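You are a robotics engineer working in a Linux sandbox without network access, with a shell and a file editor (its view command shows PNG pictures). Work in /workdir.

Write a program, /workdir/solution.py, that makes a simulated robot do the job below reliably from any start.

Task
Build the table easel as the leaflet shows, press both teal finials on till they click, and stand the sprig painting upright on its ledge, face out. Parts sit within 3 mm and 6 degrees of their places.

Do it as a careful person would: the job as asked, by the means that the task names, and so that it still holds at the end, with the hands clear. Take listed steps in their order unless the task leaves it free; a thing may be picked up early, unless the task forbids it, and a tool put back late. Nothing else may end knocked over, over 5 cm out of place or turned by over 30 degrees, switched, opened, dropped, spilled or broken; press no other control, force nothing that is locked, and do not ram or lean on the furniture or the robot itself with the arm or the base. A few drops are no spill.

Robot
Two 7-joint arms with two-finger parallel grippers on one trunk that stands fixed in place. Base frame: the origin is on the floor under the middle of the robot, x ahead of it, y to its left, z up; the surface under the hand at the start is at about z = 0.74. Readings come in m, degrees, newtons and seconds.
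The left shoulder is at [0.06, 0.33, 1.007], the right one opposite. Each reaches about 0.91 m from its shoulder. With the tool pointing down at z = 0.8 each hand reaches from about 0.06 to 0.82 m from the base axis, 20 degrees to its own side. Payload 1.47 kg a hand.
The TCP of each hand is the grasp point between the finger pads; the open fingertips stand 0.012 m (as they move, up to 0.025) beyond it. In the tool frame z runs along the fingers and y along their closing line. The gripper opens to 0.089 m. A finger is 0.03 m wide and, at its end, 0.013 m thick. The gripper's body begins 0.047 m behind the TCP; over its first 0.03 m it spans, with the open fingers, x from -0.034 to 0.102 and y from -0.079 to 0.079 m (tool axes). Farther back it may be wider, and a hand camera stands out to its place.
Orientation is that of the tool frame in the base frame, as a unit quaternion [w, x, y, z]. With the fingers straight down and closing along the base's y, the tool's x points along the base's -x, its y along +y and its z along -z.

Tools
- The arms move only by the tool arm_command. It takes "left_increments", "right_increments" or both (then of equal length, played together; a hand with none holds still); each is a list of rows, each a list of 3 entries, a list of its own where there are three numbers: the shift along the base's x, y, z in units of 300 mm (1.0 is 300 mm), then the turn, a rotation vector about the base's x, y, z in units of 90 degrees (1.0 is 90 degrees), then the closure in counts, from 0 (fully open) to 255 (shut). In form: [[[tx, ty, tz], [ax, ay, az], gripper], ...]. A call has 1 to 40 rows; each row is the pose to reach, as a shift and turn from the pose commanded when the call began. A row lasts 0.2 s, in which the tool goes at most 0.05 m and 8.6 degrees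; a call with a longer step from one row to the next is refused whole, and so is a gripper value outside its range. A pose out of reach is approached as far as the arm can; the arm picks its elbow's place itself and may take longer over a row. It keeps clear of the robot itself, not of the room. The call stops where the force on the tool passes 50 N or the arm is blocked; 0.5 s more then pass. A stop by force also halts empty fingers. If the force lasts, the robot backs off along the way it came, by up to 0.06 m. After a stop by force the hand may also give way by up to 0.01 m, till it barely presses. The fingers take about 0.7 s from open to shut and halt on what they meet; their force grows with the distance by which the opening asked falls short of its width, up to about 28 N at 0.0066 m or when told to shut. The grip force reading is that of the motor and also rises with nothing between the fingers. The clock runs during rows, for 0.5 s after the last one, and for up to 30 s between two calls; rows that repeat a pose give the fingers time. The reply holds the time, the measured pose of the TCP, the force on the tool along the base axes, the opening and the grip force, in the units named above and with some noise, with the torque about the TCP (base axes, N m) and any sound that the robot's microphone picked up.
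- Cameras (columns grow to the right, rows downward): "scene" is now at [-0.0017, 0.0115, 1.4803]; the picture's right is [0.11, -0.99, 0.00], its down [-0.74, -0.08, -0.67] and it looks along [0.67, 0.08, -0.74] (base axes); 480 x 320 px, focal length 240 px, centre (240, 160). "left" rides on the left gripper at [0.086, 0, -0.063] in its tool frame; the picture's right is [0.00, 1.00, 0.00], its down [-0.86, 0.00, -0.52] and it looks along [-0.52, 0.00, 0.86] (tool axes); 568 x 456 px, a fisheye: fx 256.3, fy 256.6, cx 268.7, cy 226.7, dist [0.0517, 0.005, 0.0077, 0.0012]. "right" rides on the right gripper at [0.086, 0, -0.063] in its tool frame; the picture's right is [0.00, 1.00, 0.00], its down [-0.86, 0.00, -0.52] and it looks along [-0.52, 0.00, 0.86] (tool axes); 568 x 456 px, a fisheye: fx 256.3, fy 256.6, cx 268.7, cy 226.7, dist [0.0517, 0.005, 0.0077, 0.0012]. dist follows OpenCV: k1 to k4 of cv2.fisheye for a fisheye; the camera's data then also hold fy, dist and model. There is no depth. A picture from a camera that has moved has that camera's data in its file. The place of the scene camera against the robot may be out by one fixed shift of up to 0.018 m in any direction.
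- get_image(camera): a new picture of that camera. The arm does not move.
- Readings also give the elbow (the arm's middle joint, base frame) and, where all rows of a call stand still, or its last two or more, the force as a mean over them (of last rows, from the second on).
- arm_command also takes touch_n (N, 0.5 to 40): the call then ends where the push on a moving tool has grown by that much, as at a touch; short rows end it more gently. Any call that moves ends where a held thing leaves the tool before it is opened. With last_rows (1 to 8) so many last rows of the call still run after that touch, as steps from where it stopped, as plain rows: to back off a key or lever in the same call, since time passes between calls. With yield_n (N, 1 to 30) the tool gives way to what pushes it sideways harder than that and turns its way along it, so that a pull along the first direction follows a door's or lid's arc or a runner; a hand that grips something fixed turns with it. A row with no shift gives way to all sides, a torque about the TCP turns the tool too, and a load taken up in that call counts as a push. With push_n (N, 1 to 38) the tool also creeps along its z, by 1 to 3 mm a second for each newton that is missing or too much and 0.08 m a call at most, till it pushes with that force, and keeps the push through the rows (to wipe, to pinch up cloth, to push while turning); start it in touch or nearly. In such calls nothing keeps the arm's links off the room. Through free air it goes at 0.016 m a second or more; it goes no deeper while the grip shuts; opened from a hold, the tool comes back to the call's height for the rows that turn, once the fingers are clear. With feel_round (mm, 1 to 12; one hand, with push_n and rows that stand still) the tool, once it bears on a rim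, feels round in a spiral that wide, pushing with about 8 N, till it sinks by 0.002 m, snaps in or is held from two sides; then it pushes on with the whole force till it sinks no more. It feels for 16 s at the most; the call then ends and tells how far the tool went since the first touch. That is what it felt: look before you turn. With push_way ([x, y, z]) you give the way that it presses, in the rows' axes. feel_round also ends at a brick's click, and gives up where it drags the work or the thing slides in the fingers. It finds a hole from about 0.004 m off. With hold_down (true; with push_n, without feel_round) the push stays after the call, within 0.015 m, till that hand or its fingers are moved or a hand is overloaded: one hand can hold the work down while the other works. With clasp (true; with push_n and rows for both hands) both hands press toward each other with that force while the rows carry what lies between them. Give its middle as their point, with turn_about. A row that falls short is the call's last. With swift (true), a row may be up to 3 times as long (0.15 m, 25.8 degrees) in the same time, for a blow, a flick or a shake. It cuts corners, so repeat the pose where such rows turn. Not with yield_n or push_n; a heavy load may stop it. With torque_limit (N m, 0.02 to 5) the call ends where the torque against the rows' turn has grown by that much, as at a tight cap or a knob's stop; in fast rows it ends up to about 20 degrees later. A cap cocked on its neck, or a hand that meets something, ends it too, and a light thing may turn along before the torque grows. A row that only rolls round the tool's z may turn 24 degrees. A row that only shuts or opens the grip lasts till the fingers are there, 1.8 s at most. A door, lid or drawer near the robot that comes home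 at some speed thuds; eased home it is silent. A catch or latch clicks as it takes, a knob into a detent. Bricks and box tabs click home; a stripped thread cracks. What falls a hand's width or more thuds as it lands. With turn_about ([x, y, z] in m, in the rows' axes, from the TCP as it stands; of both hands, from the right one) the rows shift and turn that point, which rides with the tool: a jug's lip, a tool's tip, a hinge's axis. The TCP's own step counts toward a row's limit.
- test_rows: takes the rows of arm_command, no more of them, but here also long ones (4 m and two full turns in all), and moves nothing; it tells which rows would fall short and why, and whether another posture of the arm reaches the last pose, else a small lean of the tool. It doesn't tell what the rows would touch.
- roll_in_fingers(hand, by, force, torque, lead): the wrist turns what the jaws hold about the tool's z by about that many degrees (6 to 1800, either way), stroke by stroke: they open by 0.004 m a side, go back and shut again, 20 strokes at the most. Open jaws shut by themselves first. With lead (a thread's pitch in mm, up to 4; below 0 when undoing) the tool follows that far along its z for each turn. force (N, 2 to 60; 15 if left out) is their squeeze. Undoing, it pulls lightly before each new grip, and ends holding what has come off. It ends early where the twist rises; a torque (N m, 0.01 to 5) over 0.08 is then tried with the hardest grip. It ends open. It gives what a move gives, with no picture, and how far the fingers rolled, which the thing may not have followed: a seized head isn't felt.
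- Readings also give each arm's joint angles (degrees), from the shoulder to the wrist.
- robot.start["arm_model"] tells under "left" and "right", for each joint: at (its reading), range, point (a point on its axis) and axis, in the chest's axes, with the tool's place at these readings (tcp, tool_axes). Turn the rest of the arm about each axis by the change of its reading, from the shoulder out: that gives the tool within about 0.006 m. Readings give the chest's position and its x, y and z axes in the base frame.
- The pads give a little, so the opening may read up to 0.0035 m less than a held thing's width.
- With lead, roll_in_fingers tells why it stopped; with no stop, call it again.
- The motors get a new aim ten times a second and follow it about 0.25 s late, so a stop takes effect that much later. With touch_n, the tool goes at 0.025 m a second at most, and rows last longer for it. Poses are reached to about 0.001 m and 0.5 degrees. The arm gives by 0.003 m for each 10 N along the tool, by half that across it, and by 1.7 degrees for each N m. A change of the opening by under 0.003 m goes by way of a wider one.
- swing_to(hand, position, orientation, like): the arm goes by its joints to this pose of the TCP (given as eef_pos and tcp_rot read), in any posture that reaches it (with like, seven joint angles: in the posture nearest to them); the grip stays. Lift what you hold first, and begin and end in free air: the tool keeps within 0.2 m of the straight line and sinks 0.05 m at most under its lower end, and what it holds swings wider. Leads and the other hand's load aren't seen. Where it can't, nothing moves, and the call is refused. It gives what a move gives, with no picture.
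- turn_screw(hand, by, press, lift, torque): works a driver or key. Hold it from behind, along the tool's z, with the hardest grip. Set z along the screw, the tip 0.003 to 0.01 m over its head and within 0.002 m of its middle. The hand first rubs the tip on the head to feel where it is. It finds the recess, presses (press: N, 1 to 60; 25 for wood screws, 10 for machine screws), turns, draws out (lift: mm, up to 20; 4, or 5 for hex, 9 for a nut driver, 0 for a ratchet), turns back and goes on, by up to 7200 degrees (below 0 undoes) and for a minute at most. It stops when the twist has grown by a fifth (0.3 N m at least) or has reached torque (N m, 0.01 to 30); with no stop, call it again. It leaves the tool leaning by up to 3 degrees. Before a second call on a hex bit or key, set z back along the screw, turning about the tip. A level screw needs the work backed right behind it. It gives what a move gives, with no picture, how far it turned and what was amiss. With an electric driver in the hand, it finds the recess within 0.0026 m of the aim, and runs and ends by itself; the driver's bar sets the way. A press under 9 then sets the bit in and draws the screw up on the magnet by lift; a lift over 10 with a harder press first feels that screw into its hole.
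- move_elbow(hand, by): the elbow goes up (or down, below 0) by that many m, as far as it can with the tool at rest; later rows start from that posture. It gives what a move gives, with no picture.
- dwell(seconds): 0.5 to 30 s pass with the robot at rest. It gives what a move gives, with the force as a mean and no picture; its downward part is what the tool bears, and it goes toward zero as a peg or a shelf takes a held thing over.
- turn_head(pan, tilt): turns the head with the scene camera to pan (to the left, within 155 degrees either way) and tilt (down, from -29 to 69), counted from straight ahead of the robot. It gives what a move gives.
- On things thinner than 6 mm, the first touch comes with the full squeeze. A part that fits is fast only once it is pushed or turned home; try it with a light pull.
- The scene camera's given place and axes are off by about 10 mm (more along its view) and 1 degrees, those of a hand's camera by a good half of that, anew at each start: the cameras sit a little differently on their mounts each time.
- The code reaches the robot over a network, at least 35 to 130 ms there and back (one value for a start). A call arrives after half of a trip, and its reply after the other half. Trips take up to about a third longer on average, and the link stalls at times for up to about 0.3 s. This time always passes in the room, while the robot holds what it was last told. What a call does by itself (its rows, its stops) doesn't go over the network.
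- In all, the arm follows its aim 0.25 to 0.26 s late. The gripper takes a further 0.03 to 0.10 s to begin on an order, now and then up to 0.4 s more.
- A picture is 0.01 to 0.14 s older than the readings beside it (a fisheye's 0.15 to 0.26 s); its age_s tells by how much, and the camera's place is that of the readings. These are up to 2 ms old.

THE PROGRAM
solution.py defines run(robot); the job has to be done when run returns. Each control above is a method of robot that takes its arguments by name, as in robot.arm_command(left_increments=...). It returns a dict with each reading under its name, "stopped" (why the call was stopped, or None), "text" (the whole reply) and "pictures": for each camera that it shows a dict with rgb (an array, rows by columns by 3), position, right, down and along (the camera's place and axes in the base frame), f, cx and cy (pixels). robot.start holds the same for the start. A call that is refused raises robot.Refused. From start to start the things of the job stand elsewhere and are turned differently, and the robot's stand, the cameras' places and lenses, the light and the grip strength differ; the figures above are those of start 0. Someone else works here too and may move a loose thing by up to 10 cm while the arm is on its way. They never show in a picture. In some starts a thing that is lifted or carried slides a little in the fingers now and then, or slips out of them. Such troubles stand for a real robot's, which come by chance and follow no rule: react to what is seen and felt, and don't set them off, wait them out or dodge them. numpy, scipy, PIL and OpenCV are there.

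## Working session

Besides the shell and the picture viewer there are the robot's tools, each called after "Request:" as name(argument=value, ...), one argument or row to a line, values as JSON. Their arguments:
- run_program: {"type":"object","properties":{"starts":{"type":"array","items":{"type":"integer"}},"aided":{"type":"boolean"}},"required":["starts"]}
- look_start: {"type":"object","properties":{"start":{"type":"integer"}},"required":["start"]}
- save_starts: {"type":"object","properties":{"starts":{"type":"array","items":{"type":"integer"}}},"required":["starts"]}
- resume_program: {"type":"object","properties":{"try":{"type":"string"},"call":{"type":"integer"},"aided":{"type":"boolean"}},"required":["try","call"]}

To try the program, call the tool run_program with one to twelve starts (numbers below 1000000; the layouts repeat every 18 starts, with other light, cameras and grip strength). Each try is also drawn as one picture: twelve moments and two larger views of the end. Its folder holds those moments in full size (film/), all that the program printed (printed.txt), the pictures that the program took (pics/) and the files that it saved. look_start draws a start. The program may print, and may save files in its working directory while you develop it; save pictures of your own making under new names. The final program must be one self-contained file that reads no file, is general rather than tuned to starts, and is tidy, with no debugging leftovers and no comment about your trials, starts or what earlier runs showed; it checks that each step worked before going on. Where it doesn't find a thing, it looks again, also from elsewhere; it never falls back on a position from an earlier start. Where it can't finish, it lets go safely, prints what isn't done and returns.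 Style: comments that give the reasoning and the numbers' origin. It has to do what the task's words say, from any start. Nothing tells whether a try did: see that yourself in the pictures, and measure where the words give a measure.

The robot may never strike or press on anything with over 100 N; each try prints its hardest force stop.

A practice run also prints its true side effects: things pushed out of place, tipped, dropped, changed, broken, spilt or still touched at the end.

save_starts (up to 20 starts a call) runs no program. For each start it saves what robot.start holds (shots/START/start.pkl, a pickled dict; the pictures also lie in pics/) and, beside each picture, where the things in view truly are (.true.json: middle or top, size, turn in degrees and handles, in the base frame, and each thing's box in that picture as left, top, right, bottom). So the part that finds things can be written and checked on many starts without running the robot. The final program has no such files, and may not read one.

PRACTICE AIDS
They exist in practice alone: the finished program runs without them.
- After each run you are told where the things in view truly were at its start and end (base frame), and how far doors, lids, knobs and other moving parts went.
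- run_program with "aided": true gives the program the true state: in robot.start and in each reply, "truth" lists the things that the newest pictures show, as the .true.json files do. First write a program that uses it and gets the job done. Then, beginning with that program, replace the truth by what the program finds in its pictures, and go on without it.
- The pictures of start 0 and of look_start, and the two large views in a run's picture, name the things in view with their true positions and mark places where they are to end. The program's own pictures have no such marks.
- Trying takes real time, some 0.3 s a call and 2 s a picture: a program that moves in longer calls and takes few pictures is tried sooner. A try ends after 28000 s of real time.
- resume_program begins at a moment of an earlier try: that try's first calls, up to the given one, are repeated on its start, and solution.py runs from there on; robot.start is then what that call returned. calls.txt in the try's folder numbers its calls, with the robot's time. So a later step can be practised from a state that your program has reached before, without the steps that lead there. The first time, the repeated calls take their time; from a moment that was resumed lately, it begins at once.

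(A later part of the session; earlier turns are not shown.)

```bash
cd /workdir; cat src/e_world.py src/f_plan.py
```

```text
# ---------------------------------------------------------------- what is where

class Step:
    """A step of the leaflet: a kind of part, where on the base it is set, and from how far (mm) over that it engages."""

    def __init__(self, name, shape, place, entry, final=None):
        self.name, self.shape, self.entry = name, shape, entry * MM
        self.place = shift(np.array(place) * MM)
        self.final = self.place if final is None else final


# The painting is set down upright, 1.5 mm clear of the lip, and then tipped back about its rear bottom
# edge until it meets the sides' slope.
PAINTING_FOOT = np.array([TOE_PEG[0] + LEDGE_LIP + 7.5, 0, TOE_PEG[2] + LEDGE_FLOOR])
PAINTING_LEAN = shift((PAINTING_FOOT + (5.5, 0, 0)) * MM) @ turn(Y, 18.6) @ shift(-6 * MM, 0, 0)
STEPS = [Step("left side", SIDE, (0, SPAN, 0), 12), Step("right side", SIDE, (0, -SPAN, 0), 12),
         Step("ledge", LEDGE, TOE_PEG, 9.5), Step("rail", RAIL, TOP_PEG, 20),
         Step("left finial", FINIAL, np.add(TOP_PEG, (0, SPAN, RAIL_THICK)), 8),
         Step("right finial", FINIAL, np.add(TOP_PEG, (0, -SPAN, RAIL_THICK)), 8),
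         Step("painting", PAINTING, PAINTING_FOOT, 9, PAINTING_LEAN)]


def resting(shape, rotation):
    """A part turned by rotation, with its middle over the origin and its lowest point at z = 0."""
    T = rotation @ shift(-shape.middle)
    return shift(0, 0, -apply(T, shape.corners)[:, 2].min()) @ T


# The ways in which a part can lie on a level surface, as turns from upright; the odd angles are
# those of the faces of its convex hull.
RESTS = {shape: [resting(shape, turn(axis, angle)) for axis, angle in turns] for shape, turns in {
    BASE: [(Y, 0)],
    SIDE: [(X, 90), (X, -90)],
    LEDGE: [(Y, 0), (Y, -90), (Y, 90), (Y, 155.8)],
    RAIL: [(Y, 0), (Y, 90)],
    FINIAL: [(Y, 0), (Y, 79.5), (Y, 180)],
    PAINTING: [(Y, 0), (Y, 90)]}.items()}

# Turns that leave a part looking and working the same.
SYMMETRIES = {shape: [np.eye(4)] for shape in RESTS}
SYMMETRIES[FINIAL] = [turn(Z, angle) for angle in range(0, 360, 15)]
SYMMETRIES[RAIL] += [shift(RAIL.middle) @ turn(axis, 180) @ shift(-RAIL.middle) for axis in (X, Y, Z)]

# What redness() gives for each part's colour under any of the lights; it tells the ledge from the rail.
TINTS = {BASE: (0.12, 0.42), SIDE: (0.14, 0.42), LEDGE: (0.32, 0.7), RAIL: (0.06, 0.25),
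         FINIAL: (-0.9, -0.1), PAINTING: (0.02, 0.35)}

BEARS = {SIDE: (LEDGE, RAIL), LEDGE: (PAINTING,), RAIL: (FINIAL,), PAINTING: ()}
BLOCK_DEPTHS = {SIDE: 12 * MM, PAINTING: 18 * MM}   # how deep these stand in their blocks

FOUND = 0.52   # a part that is there has a support of 0.6 to 0.9, a chance match less than 0.45


def misfit(shape, T, goal):
    """By how far (m) and how much (degrees) a part is off a goal, whichever of its like ways round it is."""
    degrees = min(angle_between(T, goal @ S) for S in SYMMETRIES[shape])
    if shape is FINIAL:
        degrees = tilt(inverse(goal) @ T)
    return np.linalg.norm(apply(T, shape.middle) - apply(goal, shape.middle)), degrees


class Part:
    """A piece of the kit. It has no pose while it is lost or held; once built in, it has a step and a seat."""

    def __init__(self, shape, home=None):
        self.shape, self.name, self.home = shape, shape.name, home   # home: where on the board it is kept
        self.pose = self.last = None
        self.step = self.seat = None   # the seat is its pose on the base
        self.sure = False              # whether it is known which way round it lies
        self.held = False


class World:
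    """The board and the parts, as last seen."""

    def __init__(self, board):
        self.base, self.board = Part(BASE, shift(-60 * MM, 0, 18 * MM)), board
        self.parts = [self.base, *(Part(SIDE, T) for T in SIDE_BLOCKS), Part(PAINTING, PAINTING_BLOCK),
                      Part(RAIL), Part(LEDGE), Part(FINIAL), Part(FINIAL)]

    def slabs(self):
        return [TABLE_SLAB.moved(self.board), BOARD_SLAB.moved(self.board)]

    def bodies(self, *but):
        return [solid for part in self.parts if part.pose is not None and part not in but
                for solid in part.shape.at(part.pose)]

    def solids(self, *but):
        """All that stands on the table and the board, but the given parts."""
        return BOARD.at(self.board) + self.bodies(*but)

    def ground(self, points):
        """The points, let down onto the table, the board or the base."""
        points = np.array(points, float)
        points[..., 2] = self.board[2, 3] - 6 * MM
        for T, half in ((self.board, (0.16, 0.39)), (self.base.pose, (0.06, 0.08))):
            if T is not None:
                points[(np.abs(apply(inverse(T), points)[..., :2]) < half).all(-1), 2] = T[2, 3]
        return points

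    def obstacles(self):
        """All that a moving hand must keep off, also the room in which a lost part may be standing."""
        unknown = [box((-120, 120), (-120, 120), (0, np.ptp(part.shape.corners[:, 2]) / MM + 20))
                   .moved(shift(self.ground(part.last[:3, 3]))) for part in self.lost() if part.last is not None]
        return self.solids() + self.slabs() + unknown

    def built(self):
        return [part for part in self.parts if part.seat is not None]

    def open_steps(self):
        return [step for step in STEPS if all(part.step is not step for part in self.parts)]

    def lost(self):
        return [part for part in self.parts if part.pose is None and part.seat is None and not part.held]

    def put(self, part, T):
        """Note a pose, or with None that the part is lost; what is built on the base moves with it."""
        if T is None:
            part.last, part.sure = part.last if part.pose is None else part.pose, False
        part.pose = T
        if part is self.base:
            for other in self.built():
                other.pose = None if T is None else T @ other.seat

    def whole(self, part):
        """The shape to look for, and what else stands about: the base goes with all that is built on it."""
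        members = self.built() if part is self.base else []
        return part.shape.joined([(other.shape, other.seat) for other in members]), self.solids(part, *members)

    def follow(self, part, views, screens=()):
        """Measure a part anew near where it was. False if it is not there."""
        shape, others = self.whole(part)
        fit = track(shape, part.pose, views, others + list(screens),
                    (0.7, 0.7, 0.3, 0.1, 0.1, 0.5), (6, 6, 0.3, 0.1, 0.1, 5))
        if fit.support < FOUND - 0.07:
            return False
        self.put(part, fit.pose)
        return True

    def adopt(self, part, step, T):
        """Count a part as built in if it is within the task's bounds, less the error of measuring."""
        seat = step.final
        if part.shape is PAINTING:   # it may stand anywhere along the ledge for now
            seat = shift(0, np.clip(apply(inverse(self.base.pose) @ T, PAINTING.middle)[1], -0.02, 0.02), 0) @ seat
        offset, degrees = misfit(part.shape, T, self.base.pose @ seat)
        if offset > 2.5 * MM or degrees > 4.5:
            return False
        part.step, part.seat, part.pose = step, seat, self.base.pose @ seat
        return True

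    def review(self, views, parts, strike=False):
        """Whether the pictures show built parts in their places. With strike, those that are not count as loose."""
        well = True
        for part in sorted(parts, key=lambda part: -STEPS.index(part.step)):
            fit = track(part.shape, part.pose, views, self.solids(part),
                        (0.7, 0.7, 0.7, 0.5, 0.5, 0.7), (3, 3, 4, 3, 3, 3))
            if fit.support > FOUND - 0.1 and self.adopt(part, part.step, fit.pose):
                continue
            well = False
            # What bears others, or has clicked on, cannot be taken up again without taking them along.
            bound = part.shape is FINIAL or any(other.shape in BEARS[part.shape] for other in self.built())
            if strike and fit.count > 40 and (fit.support < 0.3 or fit.support > FOUND and not bound):
                part.step = part.seat = None
                self.put(part, fit.pose if fit.support > FOUND else None)
        return well

    def stages(self, part, near):
        """Poses at which a part could be put down for a while, the nearest first."""
        shape, solids = part.shape, self.solids(part)
        if shape in BLOCK_DEPTHS:
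            blocks = [self.board @ other.home for other in self.parts if other.shape is shape]
            yield from sorted((T for T in blocks if clearance(apply(T, shape.skin), self.bodies(part)) > 0),
                              key=lambda T: distance(T, near))
        ways = []
        for rest, yaw in itertools.product(RESTS[shape][:2 if shape in (SIDE, FINIAL) else 1], range(0, 360, 45)):
            if all(misfit(shape, turn(Z, yaw) @ rest, way)[1] > 20 for way, _ in ways):
                ways.append((turn(Z, yaw) @ rest, []))
        spots = apply(self.board, ground_grid((-0.135, -0.36), (0.14, 0.37), 0.03).reshape(-1, 3))
        for spot in sorted(spots, key=lambda spot: np.linalg.norm(spot - apply(near, shape.middle))):
            for way, offered in ways:
                if all(np.linalg.norm(spot - old) > 0.08 for old in offered):
                    skin = apply(shift(spot) @ way, shape.skin)
                    if np.ptp(self.ground(skin)[:, 2]) < MM and clearance(skin, solids) >= 0.02:
                        offered.append(spot)
                        yield shift(spot) @ way

    def watch(self, view, *but):
        """Give up for lost the loose parts that a picture should show well and doesn't: someone moved them."""
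        for part in self.parts[1:]:
            if part.pose is not None and part.seat is None and part not in but and distance(view.pose, part.pose) < 0.33:
                fit = locate(part.shape, part.pose, [view], self.solids(part), (0.7, 0.7, 0.3, 0.2, 0.2, 0.5))
                whole = len(part.shape.outline(apply(inverse(part.pose), view.eye))[0])
                if fit.count > 0.7 * whole and fit.support < 0.35:
                    self.put(part, None)

    def judge(self, part, guess, views, propped=False):
        """Fit a part near a guess; the support is marked down for a wrong colour or a place that is taken."""
        shape, others = self.whole(part)
        spread = (7, 7, 8, 12, 12, 6) if propped else (4, 4, 1, 0.3, 0.3, 15 if part.shape is FINIAL else 3)
        fit = locate(shape, guess, views, others, spread)
        low, high = TINTS[part.shape]
        tint = redness(part.shape, fit.pose, views, others)
        fit.support -= 3 * max(low - tint, tint - high, 0)
        sunk = np.min([solid.gap(apply(fit.pose, part.shape.skin)) for solid in others + self.slabs()], axis=0)
        if (sunk < -3 * MM).mean() > 0.15 or fit.count < 30:
            fit.support = 0
        return fit

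    def settled(self, shape, T):
        """The pose made exactly level and set on the ground, if it is within measuring error of that."""
        for rest in RESTS[shape]:
            up = (T @ inverse(rest))[:3, 2]
            if shape is FINIAL:   # round: only the slope of its axis counts, and its y is taken level
                axis = T[:3, 2]
                if abs(tilt(T) - tilt(rest)) > 9:
                    continue
                flat = level(apply(T, shape.middle), np.degrees(np.arctan2(axis[1], axis[0])))
            elif up[2] > np.cos(np.radians(2.5)):
                flat = level(apply(T, shape.middle), heading(T @ inverse(rest)))
            else:
                continue
            flat[:3, 3] = self.ground(flat[:3, 3])
            if abs(apply(flat @ rest, shape.middle)[2] - apply(T, shape.middle)[2]) < 2.5 * MM:
                return flat @ rest
        return T

    def variants(self, shape, T):
        """The other ways in which a part could lie at the same place, lengthwise as in T."""
        spot = self.ground(apply(T, shape.middle))
        if shape is FINIAL:
            upright, lying, head_down = RESTS[FINIAL]
            return [shift(spot) @ way for way in [upright, head_down] + [turn(Z, yaw) @ lying for yaw in range(0, 360, 45)]]
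        if shape in (LEDGE, RAIL):
            yaw = np.degrees(np.arctan2(-T[0, 1], T[1, 1]))
            return [level(spot, yaw + half) @ rest for rest in RESTS[shape] for half in (0, 180)[:1 + (shape is LEDGE)]]
        return []

    def confirm(self, part, guess, views):
        """Settle from close pictures just how a loose part lies. From afar a lip or a finial's foot hardly shows."""
        best = self.judge(part, guess, views)
        for T in self.variants(part.shape, best.pose):
            if np.any(np.array(misfit(part.shape, T, best.pose)) > (4 * MM, 25)):
                fit = self.judge(part, T, views)
                best = fit if fit.support > best.support + 0.01 else best
        part.sure = best.support > FOUND
        if part.sure:
            self.put(part, self.settled(part.shape, best.pose))
        return part.sure

    def guesses(self, part, sweep):
        """Likely poses of a part anywhere in a sweep, the likeliest first."""
        if part.home is not None:
            yield self.board @ part.home
        if part.last is not None:   # it may have dropped straight into its place
            yield from (self.base.pose @ step.final for step in self.open_steps() if step.shape is part.shape)
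        if part.shape is FINIAL:
            yield from itertools.chain(*zip(*(self.variants(FINIAL, shift(spot)) for spot in sweep.teal_spots(4))))
            return
        for rest in RESTS[part.shape]:
            for T in sweep.by_edges(part.shape, rest, 4):
                turned = shift(apply(T, part.shape.middle)) @ turn(Z, 180) @ shift(-apply(T, part.shape.middle)) @ T
                if part is self.base:   # either way round it looks the same: the easel is to face the robot
                    yield min(T, turned, key=lambda T: angle_between(T, self.board))
                else:                   # from above, it hardly shows on which side the ledge's lip is
                    yield from (T, turned)[:1 + (part.shape is LEDGE)]

    def search(self, parts, views, middle=None):
        """Look for lost parts in the pictures, all over the table or round a point."""
        centre, half = (self.board[:2, 3] - (0.05, 0), (0.26, 0.56)) if middle is None else (middle[:2], 0.2)
        sweep = Sweep(views, self.ground(ground_grid(centre - half, centre + half, Sweep.STEP)))
        for part in parts:
            fits, taken = [Fit(None)], self.solids(part)
            for T in self.guesses(part, sweep):
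                if clearance(apply(T, [part.shape.middle]), taken) > -2 * MM:
                    fits.append(self.judge(part, T, views))
                if fits[-1].support > FOUND + 0.08:
                    break
            else:   # it may lie aslant, with one end on something
                fits += [self.judge(part, shift(0, 0, 6 * MM) @ fit.pose, views, propped=True)
                         for fit in sorted(fits[1:], key=lambda fit: -fit.support)[:4]]
            best = max(fits, key=lambda fit: fit.support)
            if best.support > FOUND:
                self.put(part, self.settled(part.shape, best.pose))
                part.sure = part.home is not None and distance(part.pose, self.board @ part.home) < 5 * MM

# ---------------------------------------------------------------- grasps and ways

class Grasp:
    """The tool's pose in a part's frame, the width that it holds, and a cost for a less sure hold."""

    def __init__(self, T, width, cost):
        self.pose, self.width, self.cost = T, width, cost


def pinches(point, axis, down, width, below, leans, cost=0.0):
    """Grasps that close along axis on a point, leaning about that axis from the direction down.

    The pads' lowest corner comes to lie below the point by below; a leaning pad takes the point
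    toward that corner. Sizes in mm; a pad is 30 wide.
    """
    grasps = []
    for lean in leans:
        aside, angle = 8 * np.clip(lean / 30, -1, 1), np.radians(abs(lean))
        depth = (below - (15 - abs(aside)) * np.sin(angle)) / np.cos(angle)
        T = shift(np.array(point) * MM) @ turn(axis, lean) @ pose(np.transpose([np.cross(axis, down), axis, down]))
        T = T @ shift(aside * MM, 0, depth * MM - tip_reach(width * MM))
        grasps += [Grasp(T @ turn(Z, half), width * MM, cost + abs(lean) / 60) for half in (0, 180)]
    return grasps


LEANS = (0, 12, -12, 24, -24, 36, -36)
DEPTHS = ((5, 0), (-0.5, 3))   # tips 2.5 mm over the ground, or, less sure, high enough to stand over the board's edge
LIFT = 0.03   # a part is first lifted straight up by this much: out of its block, or off what it lies on
SHOVE_GAP = 6 * MM   # fingers that are to push a part come down this far beside it
GRASPS = {
    # On the long peg's axis, deep enough to hold the plate and leave the peg clear of the palm.
    # Lying flat, it is taken across its flanks, square to the line that halves their taper, by a hand that
    # leans toward the top: leaning as far the other way then stands it up.
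    SIDE: (pinches((24, 0, 135), Y, -Z, 12, 22, LEANS[:5])
           + [g for face in (1, -1) for g in pinches((19.4, 0, 100), apply(turn(Y, 5.2), X), -face * Y, 44, 3.5,
                                                     face * np.array([0, 30, 38, 45, 52, 60]), 2)]),
    # In the middle, where the hand passes between the sides, or at an end, outside them.
    LEDGE: [g for y in (0, 64, -64) for below, cost in DEPTHS
            for g in pinches((-3.5, y, 7.5), X, -Z, 27, below, LEANS, cost + abs(y) / 32)],
    RAIL: [g for y in (0, 24, -24, 48, -48) for below, cost in DEPTHS
           for g in pinches((0, y, 7.5), X, -Z, 24, below, LEANS, cost + abs(y) / 30)],
    FINIAL: (pinches((0, 0, 15.5), Y, -Z, 23, 10, LEANS) + pinches((0, 0, 15.5), Y, -Z, 23, 7.5, LEANS, 1) + pinches((0, 0, 15.5), Y, X, 23, 8, (36, 48, 60, -36, -48, -60), 1)
             + pinches((0, 0, 15.5), Y, Z, 23, 4.5, (0, 24, -24), 1)),
    # By the top edge only, so that the rear finger stays under the rail.
    PAINTING: pinches((0, 0, 95), X, -Z, 12, 11, LEANS[:3])}


class Hold:
    """A grasp on a part at one place: the part's pose and the tool's, the opening to come and go with, the cost."""

    def __init__(self, arm, grasp, part_pose, opening=0.0, back=0.0, cost=np.inf):
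        self.arm, self.grasp, self.part_pose = arm, grasp, part_pose
        self.tool, self.opening, self.back, self.cost = part_pose @ grasp.pose, opening, back, cost


class Spot:
    """A part at a pose, and how each grasp of each arm would do there."""
    STEEPEST = 62   # degrees of lean beyond which the wrist comes too near the table

    def __init__(self, world, part, T, rise=LIFT, strict=True):
        """Plans are strict, to leave room and reach for a slide in the fingers; a grasp already made is not."""
        self.shape, self.pose, self.rise, self.strict, self.known = part.shape, T, rise, strict, {}
        self.solids, self.slabs = world.solids(part), world.slabs()

    def ways(self, arm, grasp):
        """The like ways round to take a grasp, cheapest first: the tool upright and the wrist mid-range."""
        if (arm, grasp) not in self.known:
            ways = []
            for S in SYMMETRIES[self.shape]:
                tool = self.pose @ S @ grasp.pose
                lean = 180 - tilt(tool)
                if lean < self.STEEPEST:
                    ways.append([lean / 25 + (arm.chain.roll(tool) / 2.6) ** 4, self.pose @ S, None])
            self.known[arm, grasp] = sorted(ways, key=lambda way: way[0])
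        return self.known[arm, grasp]

    def least(self, arm, grasp):
        return min([way[0] for way in self.ways(arm, grasp)], default=np.inf)

    def best(self, arm, grasp):
        best = Hold(arm, grasp, self.pose)
        for way in self.ways(arm, grasp):
            if way[0] < best.cost:
                way[2] = way[2] or self.test(arm, grasp, way[1], way[0])
                best = min(best, way[2], key=lambda hold: hold.cost)
        return best

    def test(self, arm, grasp, T, cost):
        """The hold with its cost, which is endless if the hand has no room or the arm no reach."""
        hold = Hold(arm, grasp, T)
        tool = hold.tool
        hold.back = tip_reach(grasp.width) - apply(inverse(grasp.pose), self.shape.corners)[:, 2].min() + 0.025
        if not arm.chain.near(tool) or clearance(apply(tool, hand_at(grasp.width).corners), self.slabs) < 1.2 * MM:
            return hold
        costs, least = {}, (2.5 if self.strict else 1) * MM
        for opening, narrowness in ((grasp.width + 0.018, 0), (grasp.width + 0.008, 0.5)) if grasp.width else ((0, 0),):
            skin = hand_at(opening).skin
            fouls = self.strict and opening and clearance(apply(tool, skin), self.shape.at(T), 0.01) < 2 * MM
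            room = 0 if fouls else 0.01
            for P in ([tool @ shift(0, 0, -back) for back in np.arange(0, hold.back, 0.02)]
                      + [shift(0, 0, self.rise * share) @ tool for share in (0.5, 1)]):
                if room > least:
                    room = min(room, clearance(apply(P, skin), self.solids, 0.01))
            if room > least and clearance(apply(tool, hand_at(opening).corners), self.slabs) > 1.2 * MM:
                costs[opening] = narrowness + 2.5 * (1 - room / 0.01)
        if not costs:
            return hold
        hold.opening = min(costs, key=costs.get)
        q = arm.chain.natural(tool, self.strict)
        for above in (tool @ shift(0, 0, -hold.back), shift(0, 0, self.rise) @ tool):
            if q is None or clearance(arm.chain.wrist(q), self.solids, 0.08) < 0.065:
                return hold
            q = arm.chain.solve(above, q, strict=self.strict)
        if q is not None:
            stretch = max(0.0, np.radians(70) - q[3])   # a nearly straight arm is less exact
            hold.cost = cost + costs[hold.opening] + 1.5 * stretch
        return hold


def transfer(arms, start, end):
    """The cheapest pair of holds, with one arm and one grasp, at two spots; None if there is none."""
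    best, lowest = None, np.inf
    options = [(grasp.cost + start.least(arm, grasp) + end.least(arm, grasp), arm, grasp)
               for arm in arms for grasp in GRASPS[start.shape]]
    for least, arm, grasp in sorted(options, key=lambda option: option[0]):
        if least >= lowest:
            break
        take = start.best(arm, grasp)
        if take.cost < np.inf:
            give = end.best(arm, grasp)
            if grasp.cost + take.cost + give.cost < lowest:
                best, lowest = (take, give), grasp.cost + take.cost + give.cost
    return best


def shove(arms, spot, point, way, length, leans=(0, 15, 30)):
    """The best hold with which shut fingers push a part by length along a level way, from a point on its face."""
    holds = []
    for lean, half, arm in itertools.product(leans, (0, 180), arms):
        axis = np.cross(Z, way)
        tool = turn(axis, -lean) @ pose(np.transpose([np.cross(axis, -Z), axis, -Z]))
        corner = np.sign(tool[:3, 0] @ way) * 15 * MM   # the fingertips' leading edge
        tool = shift(point) @ tool @ shift(-corner, 0, -tip_reach(0)) @ turn(Z, half)
        start, end = (spot.test(arm, Grasp(inverse(spot.pose) @ shift(way * ahead) @ tool, 0, 0), spot.pose, lean / 60)
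                      for ahead in (-SHOVE_GAP, length))
        start.cost += end.cost + (arm.chain.roll(tool) / 2.6) ** 4
        holds.append(start)
    best = min(holds, key=lambda hold: hold.cost)
    return best if best.cost < np.inf else None


def route(world, arm, goal, load=None, lowest=0.0):
    """Poses by which the tool, with a load (points in its frame), gets to a goal clear of everything.

    It rises, crosses and sinks; the lowest crossing wins, since a part that slips then falls least.
    """
    margin = 0.02   # also covers a part that slides in the fingers on the way
    points = hand_at(arm.opening).skin if load is None else np.vstack([hand_at(arm.opening).skin, load])
    solids, start, chain = world.obstacles(), arm.aim, arm.chain

    def room(T):
        return clearance(apply(T, points), solids, margin)

    def clear(poses, need):
        q = chain.natural(poses[0], strict=False)
        for T in along(poses, 0.012, 6):
            q = None if q is None or room(T) < need else chain.solve(T, q, strict=False)
            if q is None or clearance(chain.wrist(q), solids, 0.08) < 0.06:
                return False
        return True

    @functools.lru_cache(maxsize=None)
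    def raised(which, height):
        T = (start, goal)[which]
        above = chain.within_reach(shift(0, 0, max(0.0, height - T[2, 3])) @ T) if height > T[2, 3] else T
        if above is not None and room(above) >= margin and clear([T, above], min(2.5 * MM, room(T) - 0.7 * MM)):
            return above
        return None

    floor = max(min(start[2, 3], goal[2, 3]), lowest)
    detours = [(0.0, 0.0)] + [(x, y) for x in (-0.2, -0.1, 0, 0.1) for y in (-0.14, 0, 0.14) if x or y]
    options = itertools.product(np.arange(floor, max(floor, 1.1) + 0.01, 0.02), detours)
    for height, detour in sorted(options, key=lambda option: option[0] + 0.35 * np.hypot(*option[1])):
        A, B = raised(0, height), raised(1, height)
        if A is not None and B is not None:
            middle = chain.halfway(A, B)
            middle[:2, 3] += detour
            if room(middle) >= margin and clear([A, middle, B], margin):
                return [A, middle, B, goal]
    raise Trouble(f"the {arm.name} arm has no clear way")
```

```bash
cd /workdir; cat src/g_job.py
```

```text
# ---------------------------------------------------------------- the job

TABLE_HEIGHT = 0.74   # as the task gives it; the board is 6 mm thick
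# Poses for an overview, for the left hand: x and y from the board's middle, then turns about z, x and y.
# The mount can only be told from views that are turned and tilted against each other.
OVERVIEW = [(-0.06, 0.33, 0, 0, -22), (-0.07, 0.26, 80, 0, 0), (-0.13, 0.3, -80, 15, 0), (-0.14, 0.14, -140, 0, -5),
            (-0.08, 0.04, -70, 0, -20), (-0.07, 0.06, 0, -20, 0), (-0.1, 0.2, 20, 25, 10)]
HOVER = 0.022   # a part is carried to this far over where it engages: it may have slid down in the fingers on the way
# Where to aim (mm) if a part does not go in: as measured, twice, then round about by a chamfer's width.
NUDGES = [(0, 0), (0, 0), (1.3, 0), (-1.3, 0), (0, 1.3), (0, -1.3), (2.4, 0), (-2.4, 0)]


class Moved(Trouble):
    """A part was not where it had been seen; nothing has been touched."""
    patience = 6


class Missing(Trouble):
    """A search of the whole table has not found a part."""
    patience = 1


class Load:
    """The part that a hand holds, with its pose in the tool frame."""

    def __init__(self, part, hold):
        self.part, self.arm, self.width, self.pose = part, hold.arm, hold.grasp.width, inverse(hold.grasp.pose)
        self.mishaps = 0

    @property
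    def place(self):
        return self.arm.tool @ self.pose

    @property
    def grasp(self):
        return Grasp(inverse(self.pose), self.width, 0)

    def height(self, goal):
        return (apply(self.place, self.part.shape.middle) - apply(goal, self.part.shape.middle))[2]

    def is_held(self):
        return abs(self.arm.opening - self.width + MM) < max(3.5 * MM, 0.15 * self.width)   # the pads give a little


class Job:
    def __init__(self, robot):
        self.robot, self.readings = robot, dict(robot.start)
        self.arms = [Arm(robot, self.readings, name) for name in ("left", "right")]
        self.world = self.load = None
        self.busy = self.arms[0]   # the arm that was used last; the other one is at rest

    # ------------------------------------------------------------ getting about and looking

    def unfold(self, arm):
        """From the start pose to the rest pose, high over everything, with the wrist unwound."""
        up = arm.aim.copy()
        up[0, 3], up[2, 3] = min(up[0, 3], 0.4), arm.rest[2, 3]
        roll = np.degrees(arm.joints[6]) * np.sign(arm.chain.forward(arm.joints)[2][6, 2])
        arm.travel(up, up @ turn(Z, roll / 2), up @ turn(Z, roll), arm.rest)
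        arm.swing(arm.rest)

    def park(self, arm):
        if distance(arm.aim, arm.rest) > 0.01:
            arm.travel(*route(self.world, arm, arm.rest))
        if np.abs(arm.joints - arm.chain.natural(arm.rest)).max() > 0.3:
            arm.swing(arm.rest)

    def go(self, arm, goal):
        if arm is not self.busy:
            self.park(self.busy)
            self.busy = arm
        load = apply(self.load.pose, self.load.part.shape.skin) if self.load else None
        arm.travel(*route(self.world, arm, goal, load), step=0.03 if self.load else 0.045)

    def find_board(self):
        ground = ground_grid((0.15, -0.75), (1.0, 0.75), Sweep.STEP) + (TABLE_HEIGHT + 6 * MM) * Z
        for pan, down in ((4, 52), (-10, 46), (18, 46), (4, 62)):
            self.robot.turn_head(pan=pan, tilt=down)
            self.robot.dwell(seconds=0.5)
            board = Sweep([View(self.robot.get_image(camera="scene")["pictures"]["scene"])], ground).board()
            if board is not None:
                return board
        raise Trouble("the blue board is nowhere to be seen")

    def overview(self, arm, offset=(0, 0)):
        """Pictures of an arm's half of the table, from over the tallest part."""
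        views, s = [], arm.sign
        for x, y, yaw, roll, pitch in OVERVIEW:
            T = arm.chain.within_reach(self.world.board @ shift(x + offset[0], s * (y + offset[1]), 0.255) @ turn(X, s * roll)
                                       @ turn(Y, pitch) @ turn(Z, s * yaw) @ FINGERS_DOWN)
            if T is not None:
                self.go(arm, T)
                arm.grip(FULL_OPENING)
                views.append(arm.look())
        return views

    def survey(self):
        """Calibrate both hand cameras, then measure the board and find the parts."""
        for arm in self.arms:
            self.unfold(arm)
        self.world, views = World(self.find_board()), []
        for arm in self.arms:
            own = []
            for offset in ((0, 0), (-0.04, -0.05)):
                own += self.overview(arm, offset)
                arm.mount, quality = calibrate(own, self.world.board[2, 3])
                if quality > 0.45:
                    break
            views += own
        fit = locate(BOARD, self.world.board, views, [], (28, 20, 0.7, 0.1, 0.1, 2))
        if fit.support < FOUND - 0.1:
            raise Trouble("the hand cameras do not find the board")
        self.world.board = level(fit.pose[:3, 3], heading(fit.pose))
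        self.world.search(self.world.parts, views)

    def views_of(self, point, count):
        """Close pictures of a place from several sides, with the open hand as low as is safe."""
        arm = min(self.arms, key=lambda arm: np.linalg.norm(point - arm.chain.shoulder) - 0.12 * (arm is self.busy))
        solids, skin, views = self.world.obstacles(), hand_at(FULL_OPENING).skin, []
        x, y, _ = point - arm.chain.shoulder
        for yaw in np.degrees(np.arctan2(y, x)) + arm.sign * np.array([125, -125, 0, 65, -65]):
            # 40 mm to the camera's far side of the TCP, a thing is in the middle of the picture and clear of the fingers.
            poses = (arm.chain.within_reach(level(point + height * Z, yaw) @ shift(0.04, 0, 0) @ FINGERS_DOWN)
                     for height in np.arange(0.1, 0.31, 0.025))
            T = next((T for T in poses if T is not None and clearance(apply(T, skin), solids, 0.04) >= 0.03), None)
            if T is not None and len(views) < count:
                self.go(arm, T)
                arm.grip(FULL_OPENING)
                views.append(arm.look())
        return views

    def find(self, part):
        """Make sure where and how a loose part lies: at its place, near it, or anywhere on the table."""
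        world = self.world
        for offset in (None, (0, 0), (-0.06, 0.06)):
            if offset is not None:
                views = [view for arm in sorted(self.arms, key=lambda arm: arm is not self.busy)
                         for view in self.overview(arm, offset)]
                world.search(world.lost(), views)
            for _ in range(2):
                known = part.last if part.pose is None else part.pose
                if known is None:
                    break
                middle = apply(known, part.shape.middle)
                views = self.views_of(world.ground(middle), 2 if part.pose is not None else 3)
                if part.pose is not None and world.confirm(part, part.pose, views):
                    return
                world.put(part, None)
                world.search([part], views, middle)
                if part.pose is None:
                    break
        part.last = None
        raise Missing(f"the {part.name} cannot be found")

    # ------------------------------------------------------------ picking

    def sight(self, part, hold):
        """Look at the part under the hand and fit the grasp to where it is now."""
        before = part.pose
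        view = hold.arm.look()
        if not (self.world.follow(part, [view]) if part.sure else self.world.confirm(part, before, [view])):
            self.world.put(part, None)
            raise Moved(f"the {part.name} is gone")
        self.world.watch(view, part)
        if np.any(np.array(misfit(part.shape, part.pose, before)) > (5 * MM, 5)):
            raise Moved(f"the {part.name} does not lie as it was seen before")
        hold.part_pose = min((part.pose @ S for S in SYMMETRIES[part.shape]), key=lambda T: angle_between(T, hold.part_pose))
        hold.tool = hold.part_pose @ hold.grasp.pose

    def grasp(self, part, hold):
        arm = hold.arm
        self.go(arm, hold.tool @ shift(0, 0, -hold.back))
        arm.grip(hold.opening)
        self.sight(part, hold)
        arm.travel(hold.tool @ shift(0, 0, -hold.back), step=0.02)
        try:
            arm.creep(hold.tool)
            self.sight(part, hold)
            arm.settle(hold.tool, 0.9 * MM)
            arm.grip(0)
            self.world.put(part, None)
            load = Load(part, hold)
            if not load.is_held():
                arm.grip(hold.opening)
                raise Trouble(f"the fingers missed the {part.name}")
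        except Trouble:
            arm.travel(hold.tool @ shift(0, 0, -hold.back), step=0.015)
            raise
        self.load, part.held, arm.heard = load, True, ""

    def pick(self, part, hold):
        self.grasp(part, hold)
        hold.arm.creep(shift(0, 0, LIFT) @ hold.arm.aim)

    # ------------------------------------------------------------ placing

    def measure(self, on_base):
        """See how the part sits in the fingers and, in the same picture, where the easel is."""
        load, world = self.load, self.world
        view, shape = load.arm.look(), load.part.shape
        if not load.is_held():
            raise Trouble(f"the {shape.name} slipped out")
        # The pads fix it across their faces; along them it may have slid or swung.
        twist = 6 if load.width > 0.035 else 0.7   # on the side's tapered flanks the pads fix less
        near, far = (0.7, 0.4, 0.7, 0.5, 0.7, 0.5), (6, 0.5, 9, twist, 10, twist)
        if shape is PAINTING:   # edge-on, a swing can hardly be told from a slide; it hangs plumb, so take the slide
            far = (0.7, 0.5, 9, 0.7, 0.7, 0.7)
        fit = track(shape, load.place, [view], world.solids(), near, far, frame=view.tool)
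        if fit.support < FOUND - 0.1:
            raise Trouble(f"the {shape.name} cannot be made out in the fingers")
        load.pose = inverse(view.tool) @ fit.pose
        if on_base and not world.follow(world.base, [view], shape.at(fit.pose)):
            raise Trouble("the easel is not where it was")

    def align(self, goal, gap, on_base):
        """Hold the part at a gap over its goal, until a new picture asks for hardly any change."""
        load = self.load
        for _ in range(4):
            target = shift(0, 0, gap) @ goal() @ inverse(load.pose)
            load.arm.creep(target)
            self.measure(on_base)
            if np.all(np.array(misfit(load.part.shape, target @ load.pose, shift(0, 0, gap) @ goal())) < (2 * MM, 2)):
                return

    def lower(self, give, entry, on_base):
        """Carry the part over its place and let it down by touch until it is in. Returns its hold there."""
        load, world, arm = self.load, self.world, self.load.arm
        anchor = (lambda: world.base.pose) if on_base else (lambda: world.board)
        place, nudge = inverse(anchor()) @ give.part_pose, (0, 0)

        def goal():
            return anchor() @ shift(*np.multiply(nudge, MM), 0) @ place

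        self.go(arm, shift(0, 0, entry + HOVER) @ goal() @ inverse(load.pose))
        self.measure(on_base)
        for nudge in NUDGES:
            give = Spot(world, load.part, goal(), entry + 0.01, strict=False).test(arm, load.grasp, goal(), 0)
            if give.cost == np.inf:
                raise Trouble(f"the {load.part.name} has slid so that the hand has no room")
            self.align(goal, entry + 5 * MM, on_base)
            arm.settle(shift(0, 0, entry + 4 * MM) @ goal() @ inverse(load.pose), 0.6 * MM, load.pose[:3, 3])
            arm.feel(shift(0, 0, -load.height(goal()) - 9 * MM) @ arm.aim, 5)
            if "snap" in arm.heard:
                return give
            if abs(load.height(goal())) > 2 * MM:
                self.measure(on_base)
            if abs(load.height(goal())) < max(entry / 2, 4 * MM):
                return give
            arm.creep(shift(0, 0, max(entry + 5 * MM - load.height(goal()), 3 * MM)) @ arm.aim)
        raise Trouble(f"the {load.part.name} does not go into its place")

    def press(self, step):
        """Push a finial home, harder each time, until it clicks."""
        load, arm = self.load, self.load.arm
        for force in (8, 14, 20):
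            if "snap" not in arm.heard:
                arm.feel(shift(0, 0, -10 * MM) @ arm.aim, force, step=MM)
        # After a touch the arm backs off a little and draws the side up by the finial: set it down again.
        arm.travel(shift(0, 0, -np.clip(load.height(self.world.base.pose @ step.final), 0, 0.01)) @ arm.aim, step=2 * MM)
        if "snap" not in arm.heard:   # then it was on already, or it stands beside its peg
            self.measure(on_base=True)
            if misfit(FINIAL, load.place, self.world.base.pose @ step.final)[0] > 3 * MM:
                raise Trouble("the finial does not click")

    def tip_back(self):
        """Let the upright painting go and ease its top back between the loose fingers.

        The rail is in the way of leaning it in the grip. It passes its tipping point at 7 degrees and then
        lies on the rear pad, which goes back as far as the rail allows.
        """
        load, base = self.load, self.world.base.pose
        arm, play = load.arm, 3 * MM
        top = apply(load.place, (0, 0, PAINTING.corners[:, 2].max()))
        load.part.last, load.part.held, self.load = load.place, False, None
        arm.grip(load.width + 2 * play)
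        tips = apply(arm.aim, hand_at(load.width + 2 * play).corners)[:, 2].min()
        raised = shift(0, 0, top[2] - 7 * MM - tips) @ arm.aim
        pad = apply(inverse(base) @ arm.tool, (0, 0, tip_reach(load.width)))[0] + load.width / 2 + play
        room = RAIL.corners[:, 0].min() + TOP_PEG[0] * MM - 13 * MM - 3 * MM - pad
        arm.travel(raised, step=0.005)
        arm.feel(shift(base[:3, 0] * room) @ raised, 5)
        arm.travel(shift(0, 0, 0.012) @ arm.aim, step=0.002)

    def release(self, opening, back):
        """Open and back off along the fingers. Until it is seen again, the part counts as lost."""
        arm = self.busy
        if self.load:
            self.load.part.last, self.load.part.held, self.load = self.load.place, False, None
            arm.grip(opening)
        arm.travel(arm.aim @ shift(0, 0, -back), step=0.012)

    def set_down(self, give=None):
        """Put the held part down at a free place."""
        world, load = self.world, self.load
        if give is None:
            holds = (Spot(world, load.part, T, strict=False).best(load.arm, load.grasp)
                     for T in itertools.islice(world.stages(load.part, load.place), 80))
            give = next((hold for hold in holds if hold.cost < np.inf), None)
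            if give is None:
                return self.let_go()
        give = self.lower(give, BLOCK_DEPTHS.get(load.part.shape, 0) * (tilt(give.part_pose) < 5), on_base=False)
        self.release(give.opening, give.back)
        world.put(load.part, give.part_pose)

    def let_go(self):
        """The last resort: lower the load as it hangs, over a free place if there is a way, till it touches."""
        world, load, arm = self.world, self.load, self.load.arm
        points = np.vstack([apply(load.place, load.part.shape.skin), apply(arm.aim, hand_at(arm.opening).skin)])
        foot = np.r_[apply(load.place, load.part.shape.middle)[:2], points[:, 2].min()]
        spots = apply(world.board, ground_grid((-0.09, -0.3), (0.1, 0.31), 0.03).reshape(-1, 3))
        free = [spot for spot in spots if arm.chain.natural(shift(spot - foot) @ arm.aim, strict=False) is not None]
        with contextlib.suppress(Trouble, ValueError):
            spot = max(free, key=lambda spot: clearance(points + spot - foot, world.solids(), 0.05)
                       - 0.03 * np.linalg.norm(spot - foot))
            self.go(arm, shift(spot - foot + 0.03 * Z) @ arm.aim)
        arm.move(shift(0, 0, -0.25) @ arm.aim, step=4 * MM, touch_n=3)
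        self.release(arm.opening + 0.012, 0.05)

    def push(self, part, point, way, length, leans):
        """Push a part along with shut fingers."""
        hold = shove(self.arms, Spot(self.world, part, part.pose), point, way, length, leans)
        if hold is None:
            raise Trouble(f"there is no room to push the {part.name}")
        arm, back = hold.arm, shift(0, 0, -hold.back)
        self.go(arm, hold.tool @ back)
        arm.grip(0)
        if not arm.feel(hold.tool, 4, step=5 * MM):
            arm.settle(hold.tool, 0.6 * MM)
            arm.feel(shift(way * (SHOVE_GAP + length)) @ arm.aim, 4)
        clear = shift(-way * 4 * MM) @ arm.aim
        arm.travel(clear, clear @ back, step=0.01)

    def topple(self, part):
        """Tip a bar that lies on its flank or its back a quarter turn toward upright."""
        corners, up = apply(part.pose, part.shape.corners), part.pose[:3, 2]
        way = unit(np.cross(part.pose[:3, 1], Z))
        way *= -1 if way @ up > 0 else 1
        top = corners[corners[:, 2] > corners[:, 2].max() - 7 * MM]
        point = apply(part.pose, part.shape.middle)
        point += way * ((top - point) @ way).min() + Z * (top[:, 2].max() - 5 * MM - point[2])
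        self.push(part, point, way, 0.02, (0, 15))
        self.world.put(part, None)

    def centre(self, part):
        """Nothing guides the painting along the ledge: ease it to the middle, by its edge and low, lest it tip."""
        offset = apply(part.seat, PAINTING.middle)[1]
        way = -np.sign(offset) * self.world.base.pose[:3, 1]
        self.push(part, apply(part.pose, (0, np.sign(offset) * 51 * MM, 35 * MM)), way, abs(offset), (20, 30, 40))
        self.world.adopt(part, part.step, self.world.base.pose @ part.step.final)

    # ------------------------------------------------------------ the steps

    def regrasp(self, part, end):
        """Lay a part down in between, where and how it can be taken for its place."""
        start = Spot(self.world, part, part.pose)
        stages = [Spot(self.world, part, T) for T in itertools.islice(self.world.stages(part, part.pose), 60)]
        ends = [end] + [stage for stage in stages if part.shape is SIDE and tilt(stage.pose) < 5]
        for stage in stages:
            holds = transfer(self.arms, start, stage)
            if holds and any(transfer(self.arms, stage, end) for end in ends if end is not stage):
                self.pick(part, holds[0])
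                self.set_down(holds[1])
                return
        raise Trouble(f"the {part.name} cannot be taken where it lies")

    def do(self, step):
        """Do a step, or bring its part nearer to where that can be done."""
        world = self.world
        goal = world.base.pose @ step.place
        part = min((part for part in world.parts if part.shape is step.shape and part.step is None),
                   key=lambda part: np.inf if part.pose is None else distance(part.pose, goal))
        if part.pose is None:
            self.find(part)
        if part.shape is not FINIAL and world.adopt(part, step, part.pose):
            return
        if part.shape in (LEDGE, RAIL) and min(tilt(part.pose @ S) for S in SYMMETRIES[part.shape]) > 60:
            return self.topple(part)
        end = Spot(world, part, goal, step.entry + HOVER)
        holds = transfer(self.arms, Spot(world, part, part.pose), end)
        if holds is None:
            return self.regrasp(part, end)
        take, give = holds
        if part.shape is FINIAL and np.all(np.array(misfit(FINIAL, part.pose, goal)) < (6 * MM, 10)):
            self.grasp(part, take)   # it is on its peg and may be fast: press, don't lift
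        else:
            self.pick(part, take)
            give = self.lower(give, step.entry, on_base=True)
        if step.shape is FINIAL:
            self.press(step)
        elif step.shape is PAINTING:
            self.tip_back()
        self.release(give.opening, give.back)
        world.adopt(part, step, world.base.pose @ step.final)
        views = [take.arm.look()]
        if not (world.follow(world.base, views) and world.review(views, [part])):
            self.audit()

    def audit(self):
        """Look the easel over from all sides; what is not in its place counts as open again."""
        world, base = self.world, self.world.base
        views = []
        for _ in range(2):
            if base.pose is None:
                self.find(base)
            views = self.views_of(apply(base.pose, (0, 0, 0.05)), 3)
            if world.follow(base, views):
                world.review(views, world.built(), strike=True)
                return views
            world.put(base, None)
        raise Trouble("the easel cannot be made out")

    def empty_hand(self):
        """Get rid of the load after a trouble: by plan at first, and more plainly each time that this fails."""
        load, arm = self.load, self.load.arm
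        load.mishaps += 1
        if arm.opening < 3 * MM or "snap" in arm.heard or load.mishaps > 2:
            self.release(arm.opening + 0.012, 0.0 if arm.opening < 3 * MM else 0.04)
        elif load.is_held() and load.mishaps == 1:
            self.measure(on_base=False)
            self.set_down()
        else:
            self.let_go()

    def recover(self):
        """Whatever went wrong, get the hand empty and see where everything is, before anything else is moved."""
        if self.load:
            self.empty_hand()
        self.audit()
        for part in self.world.lost():
            if part.last is not None:
                with contextlib.suppress(Missing):   # it is looked for again when its step comes
                    self.find(part)

    def build(self):
        world, troubles = self.world, []
        shaken, checked = world.base.pose is None, False
        painting = next(part for part in world.parts if part.shape is PAINTING)
        for _ in range(60):
            try:
                if shaken:
                    self.recover()
                    shaken = False
                elif world.open_steps():
                    checked = False
                    self.do(world.open_steps()[0])
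                elif not checked:
                    self.audit()
                    checked = True
                elif abs(apply(painting.seat, PAINTING.middle)[1]) > 1.8 * MM:
                    checked = False
                    self.centre(painting)
                else:
                    return
            except Trouble as trouble:
                troubles.append((len(world.built()), str(trouble)))
                if troubles.count(troubles[-1]) > trouble.patience:
                    raise
                print(f"Trying again: {trouble}.")
                shaken = shaken or not isinstance(trouble, Moved)

    def finish(self):
        """Leave the hands empty and clear of the work."""
        while self.load:
            with contextlib.suppress(Trouble):
                self.empty_hand()
        with contextlib.suppress(Trouble):
            self.park(self.busy)


def run(robot):
    job = Job(robot)
    try:
        job.survey()
        job.build()
    except Trouble as trouble:
        print(f"Stopped: {trouble}.")
    if job.world:
        job.finish()
    missing = [step.name for step in (job.world.open_steps() if job.world else STEPS)]
    print("Not done: " + ", ".join(missing) + "." if missing else "The easel is built and the painting stands on it.")
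```

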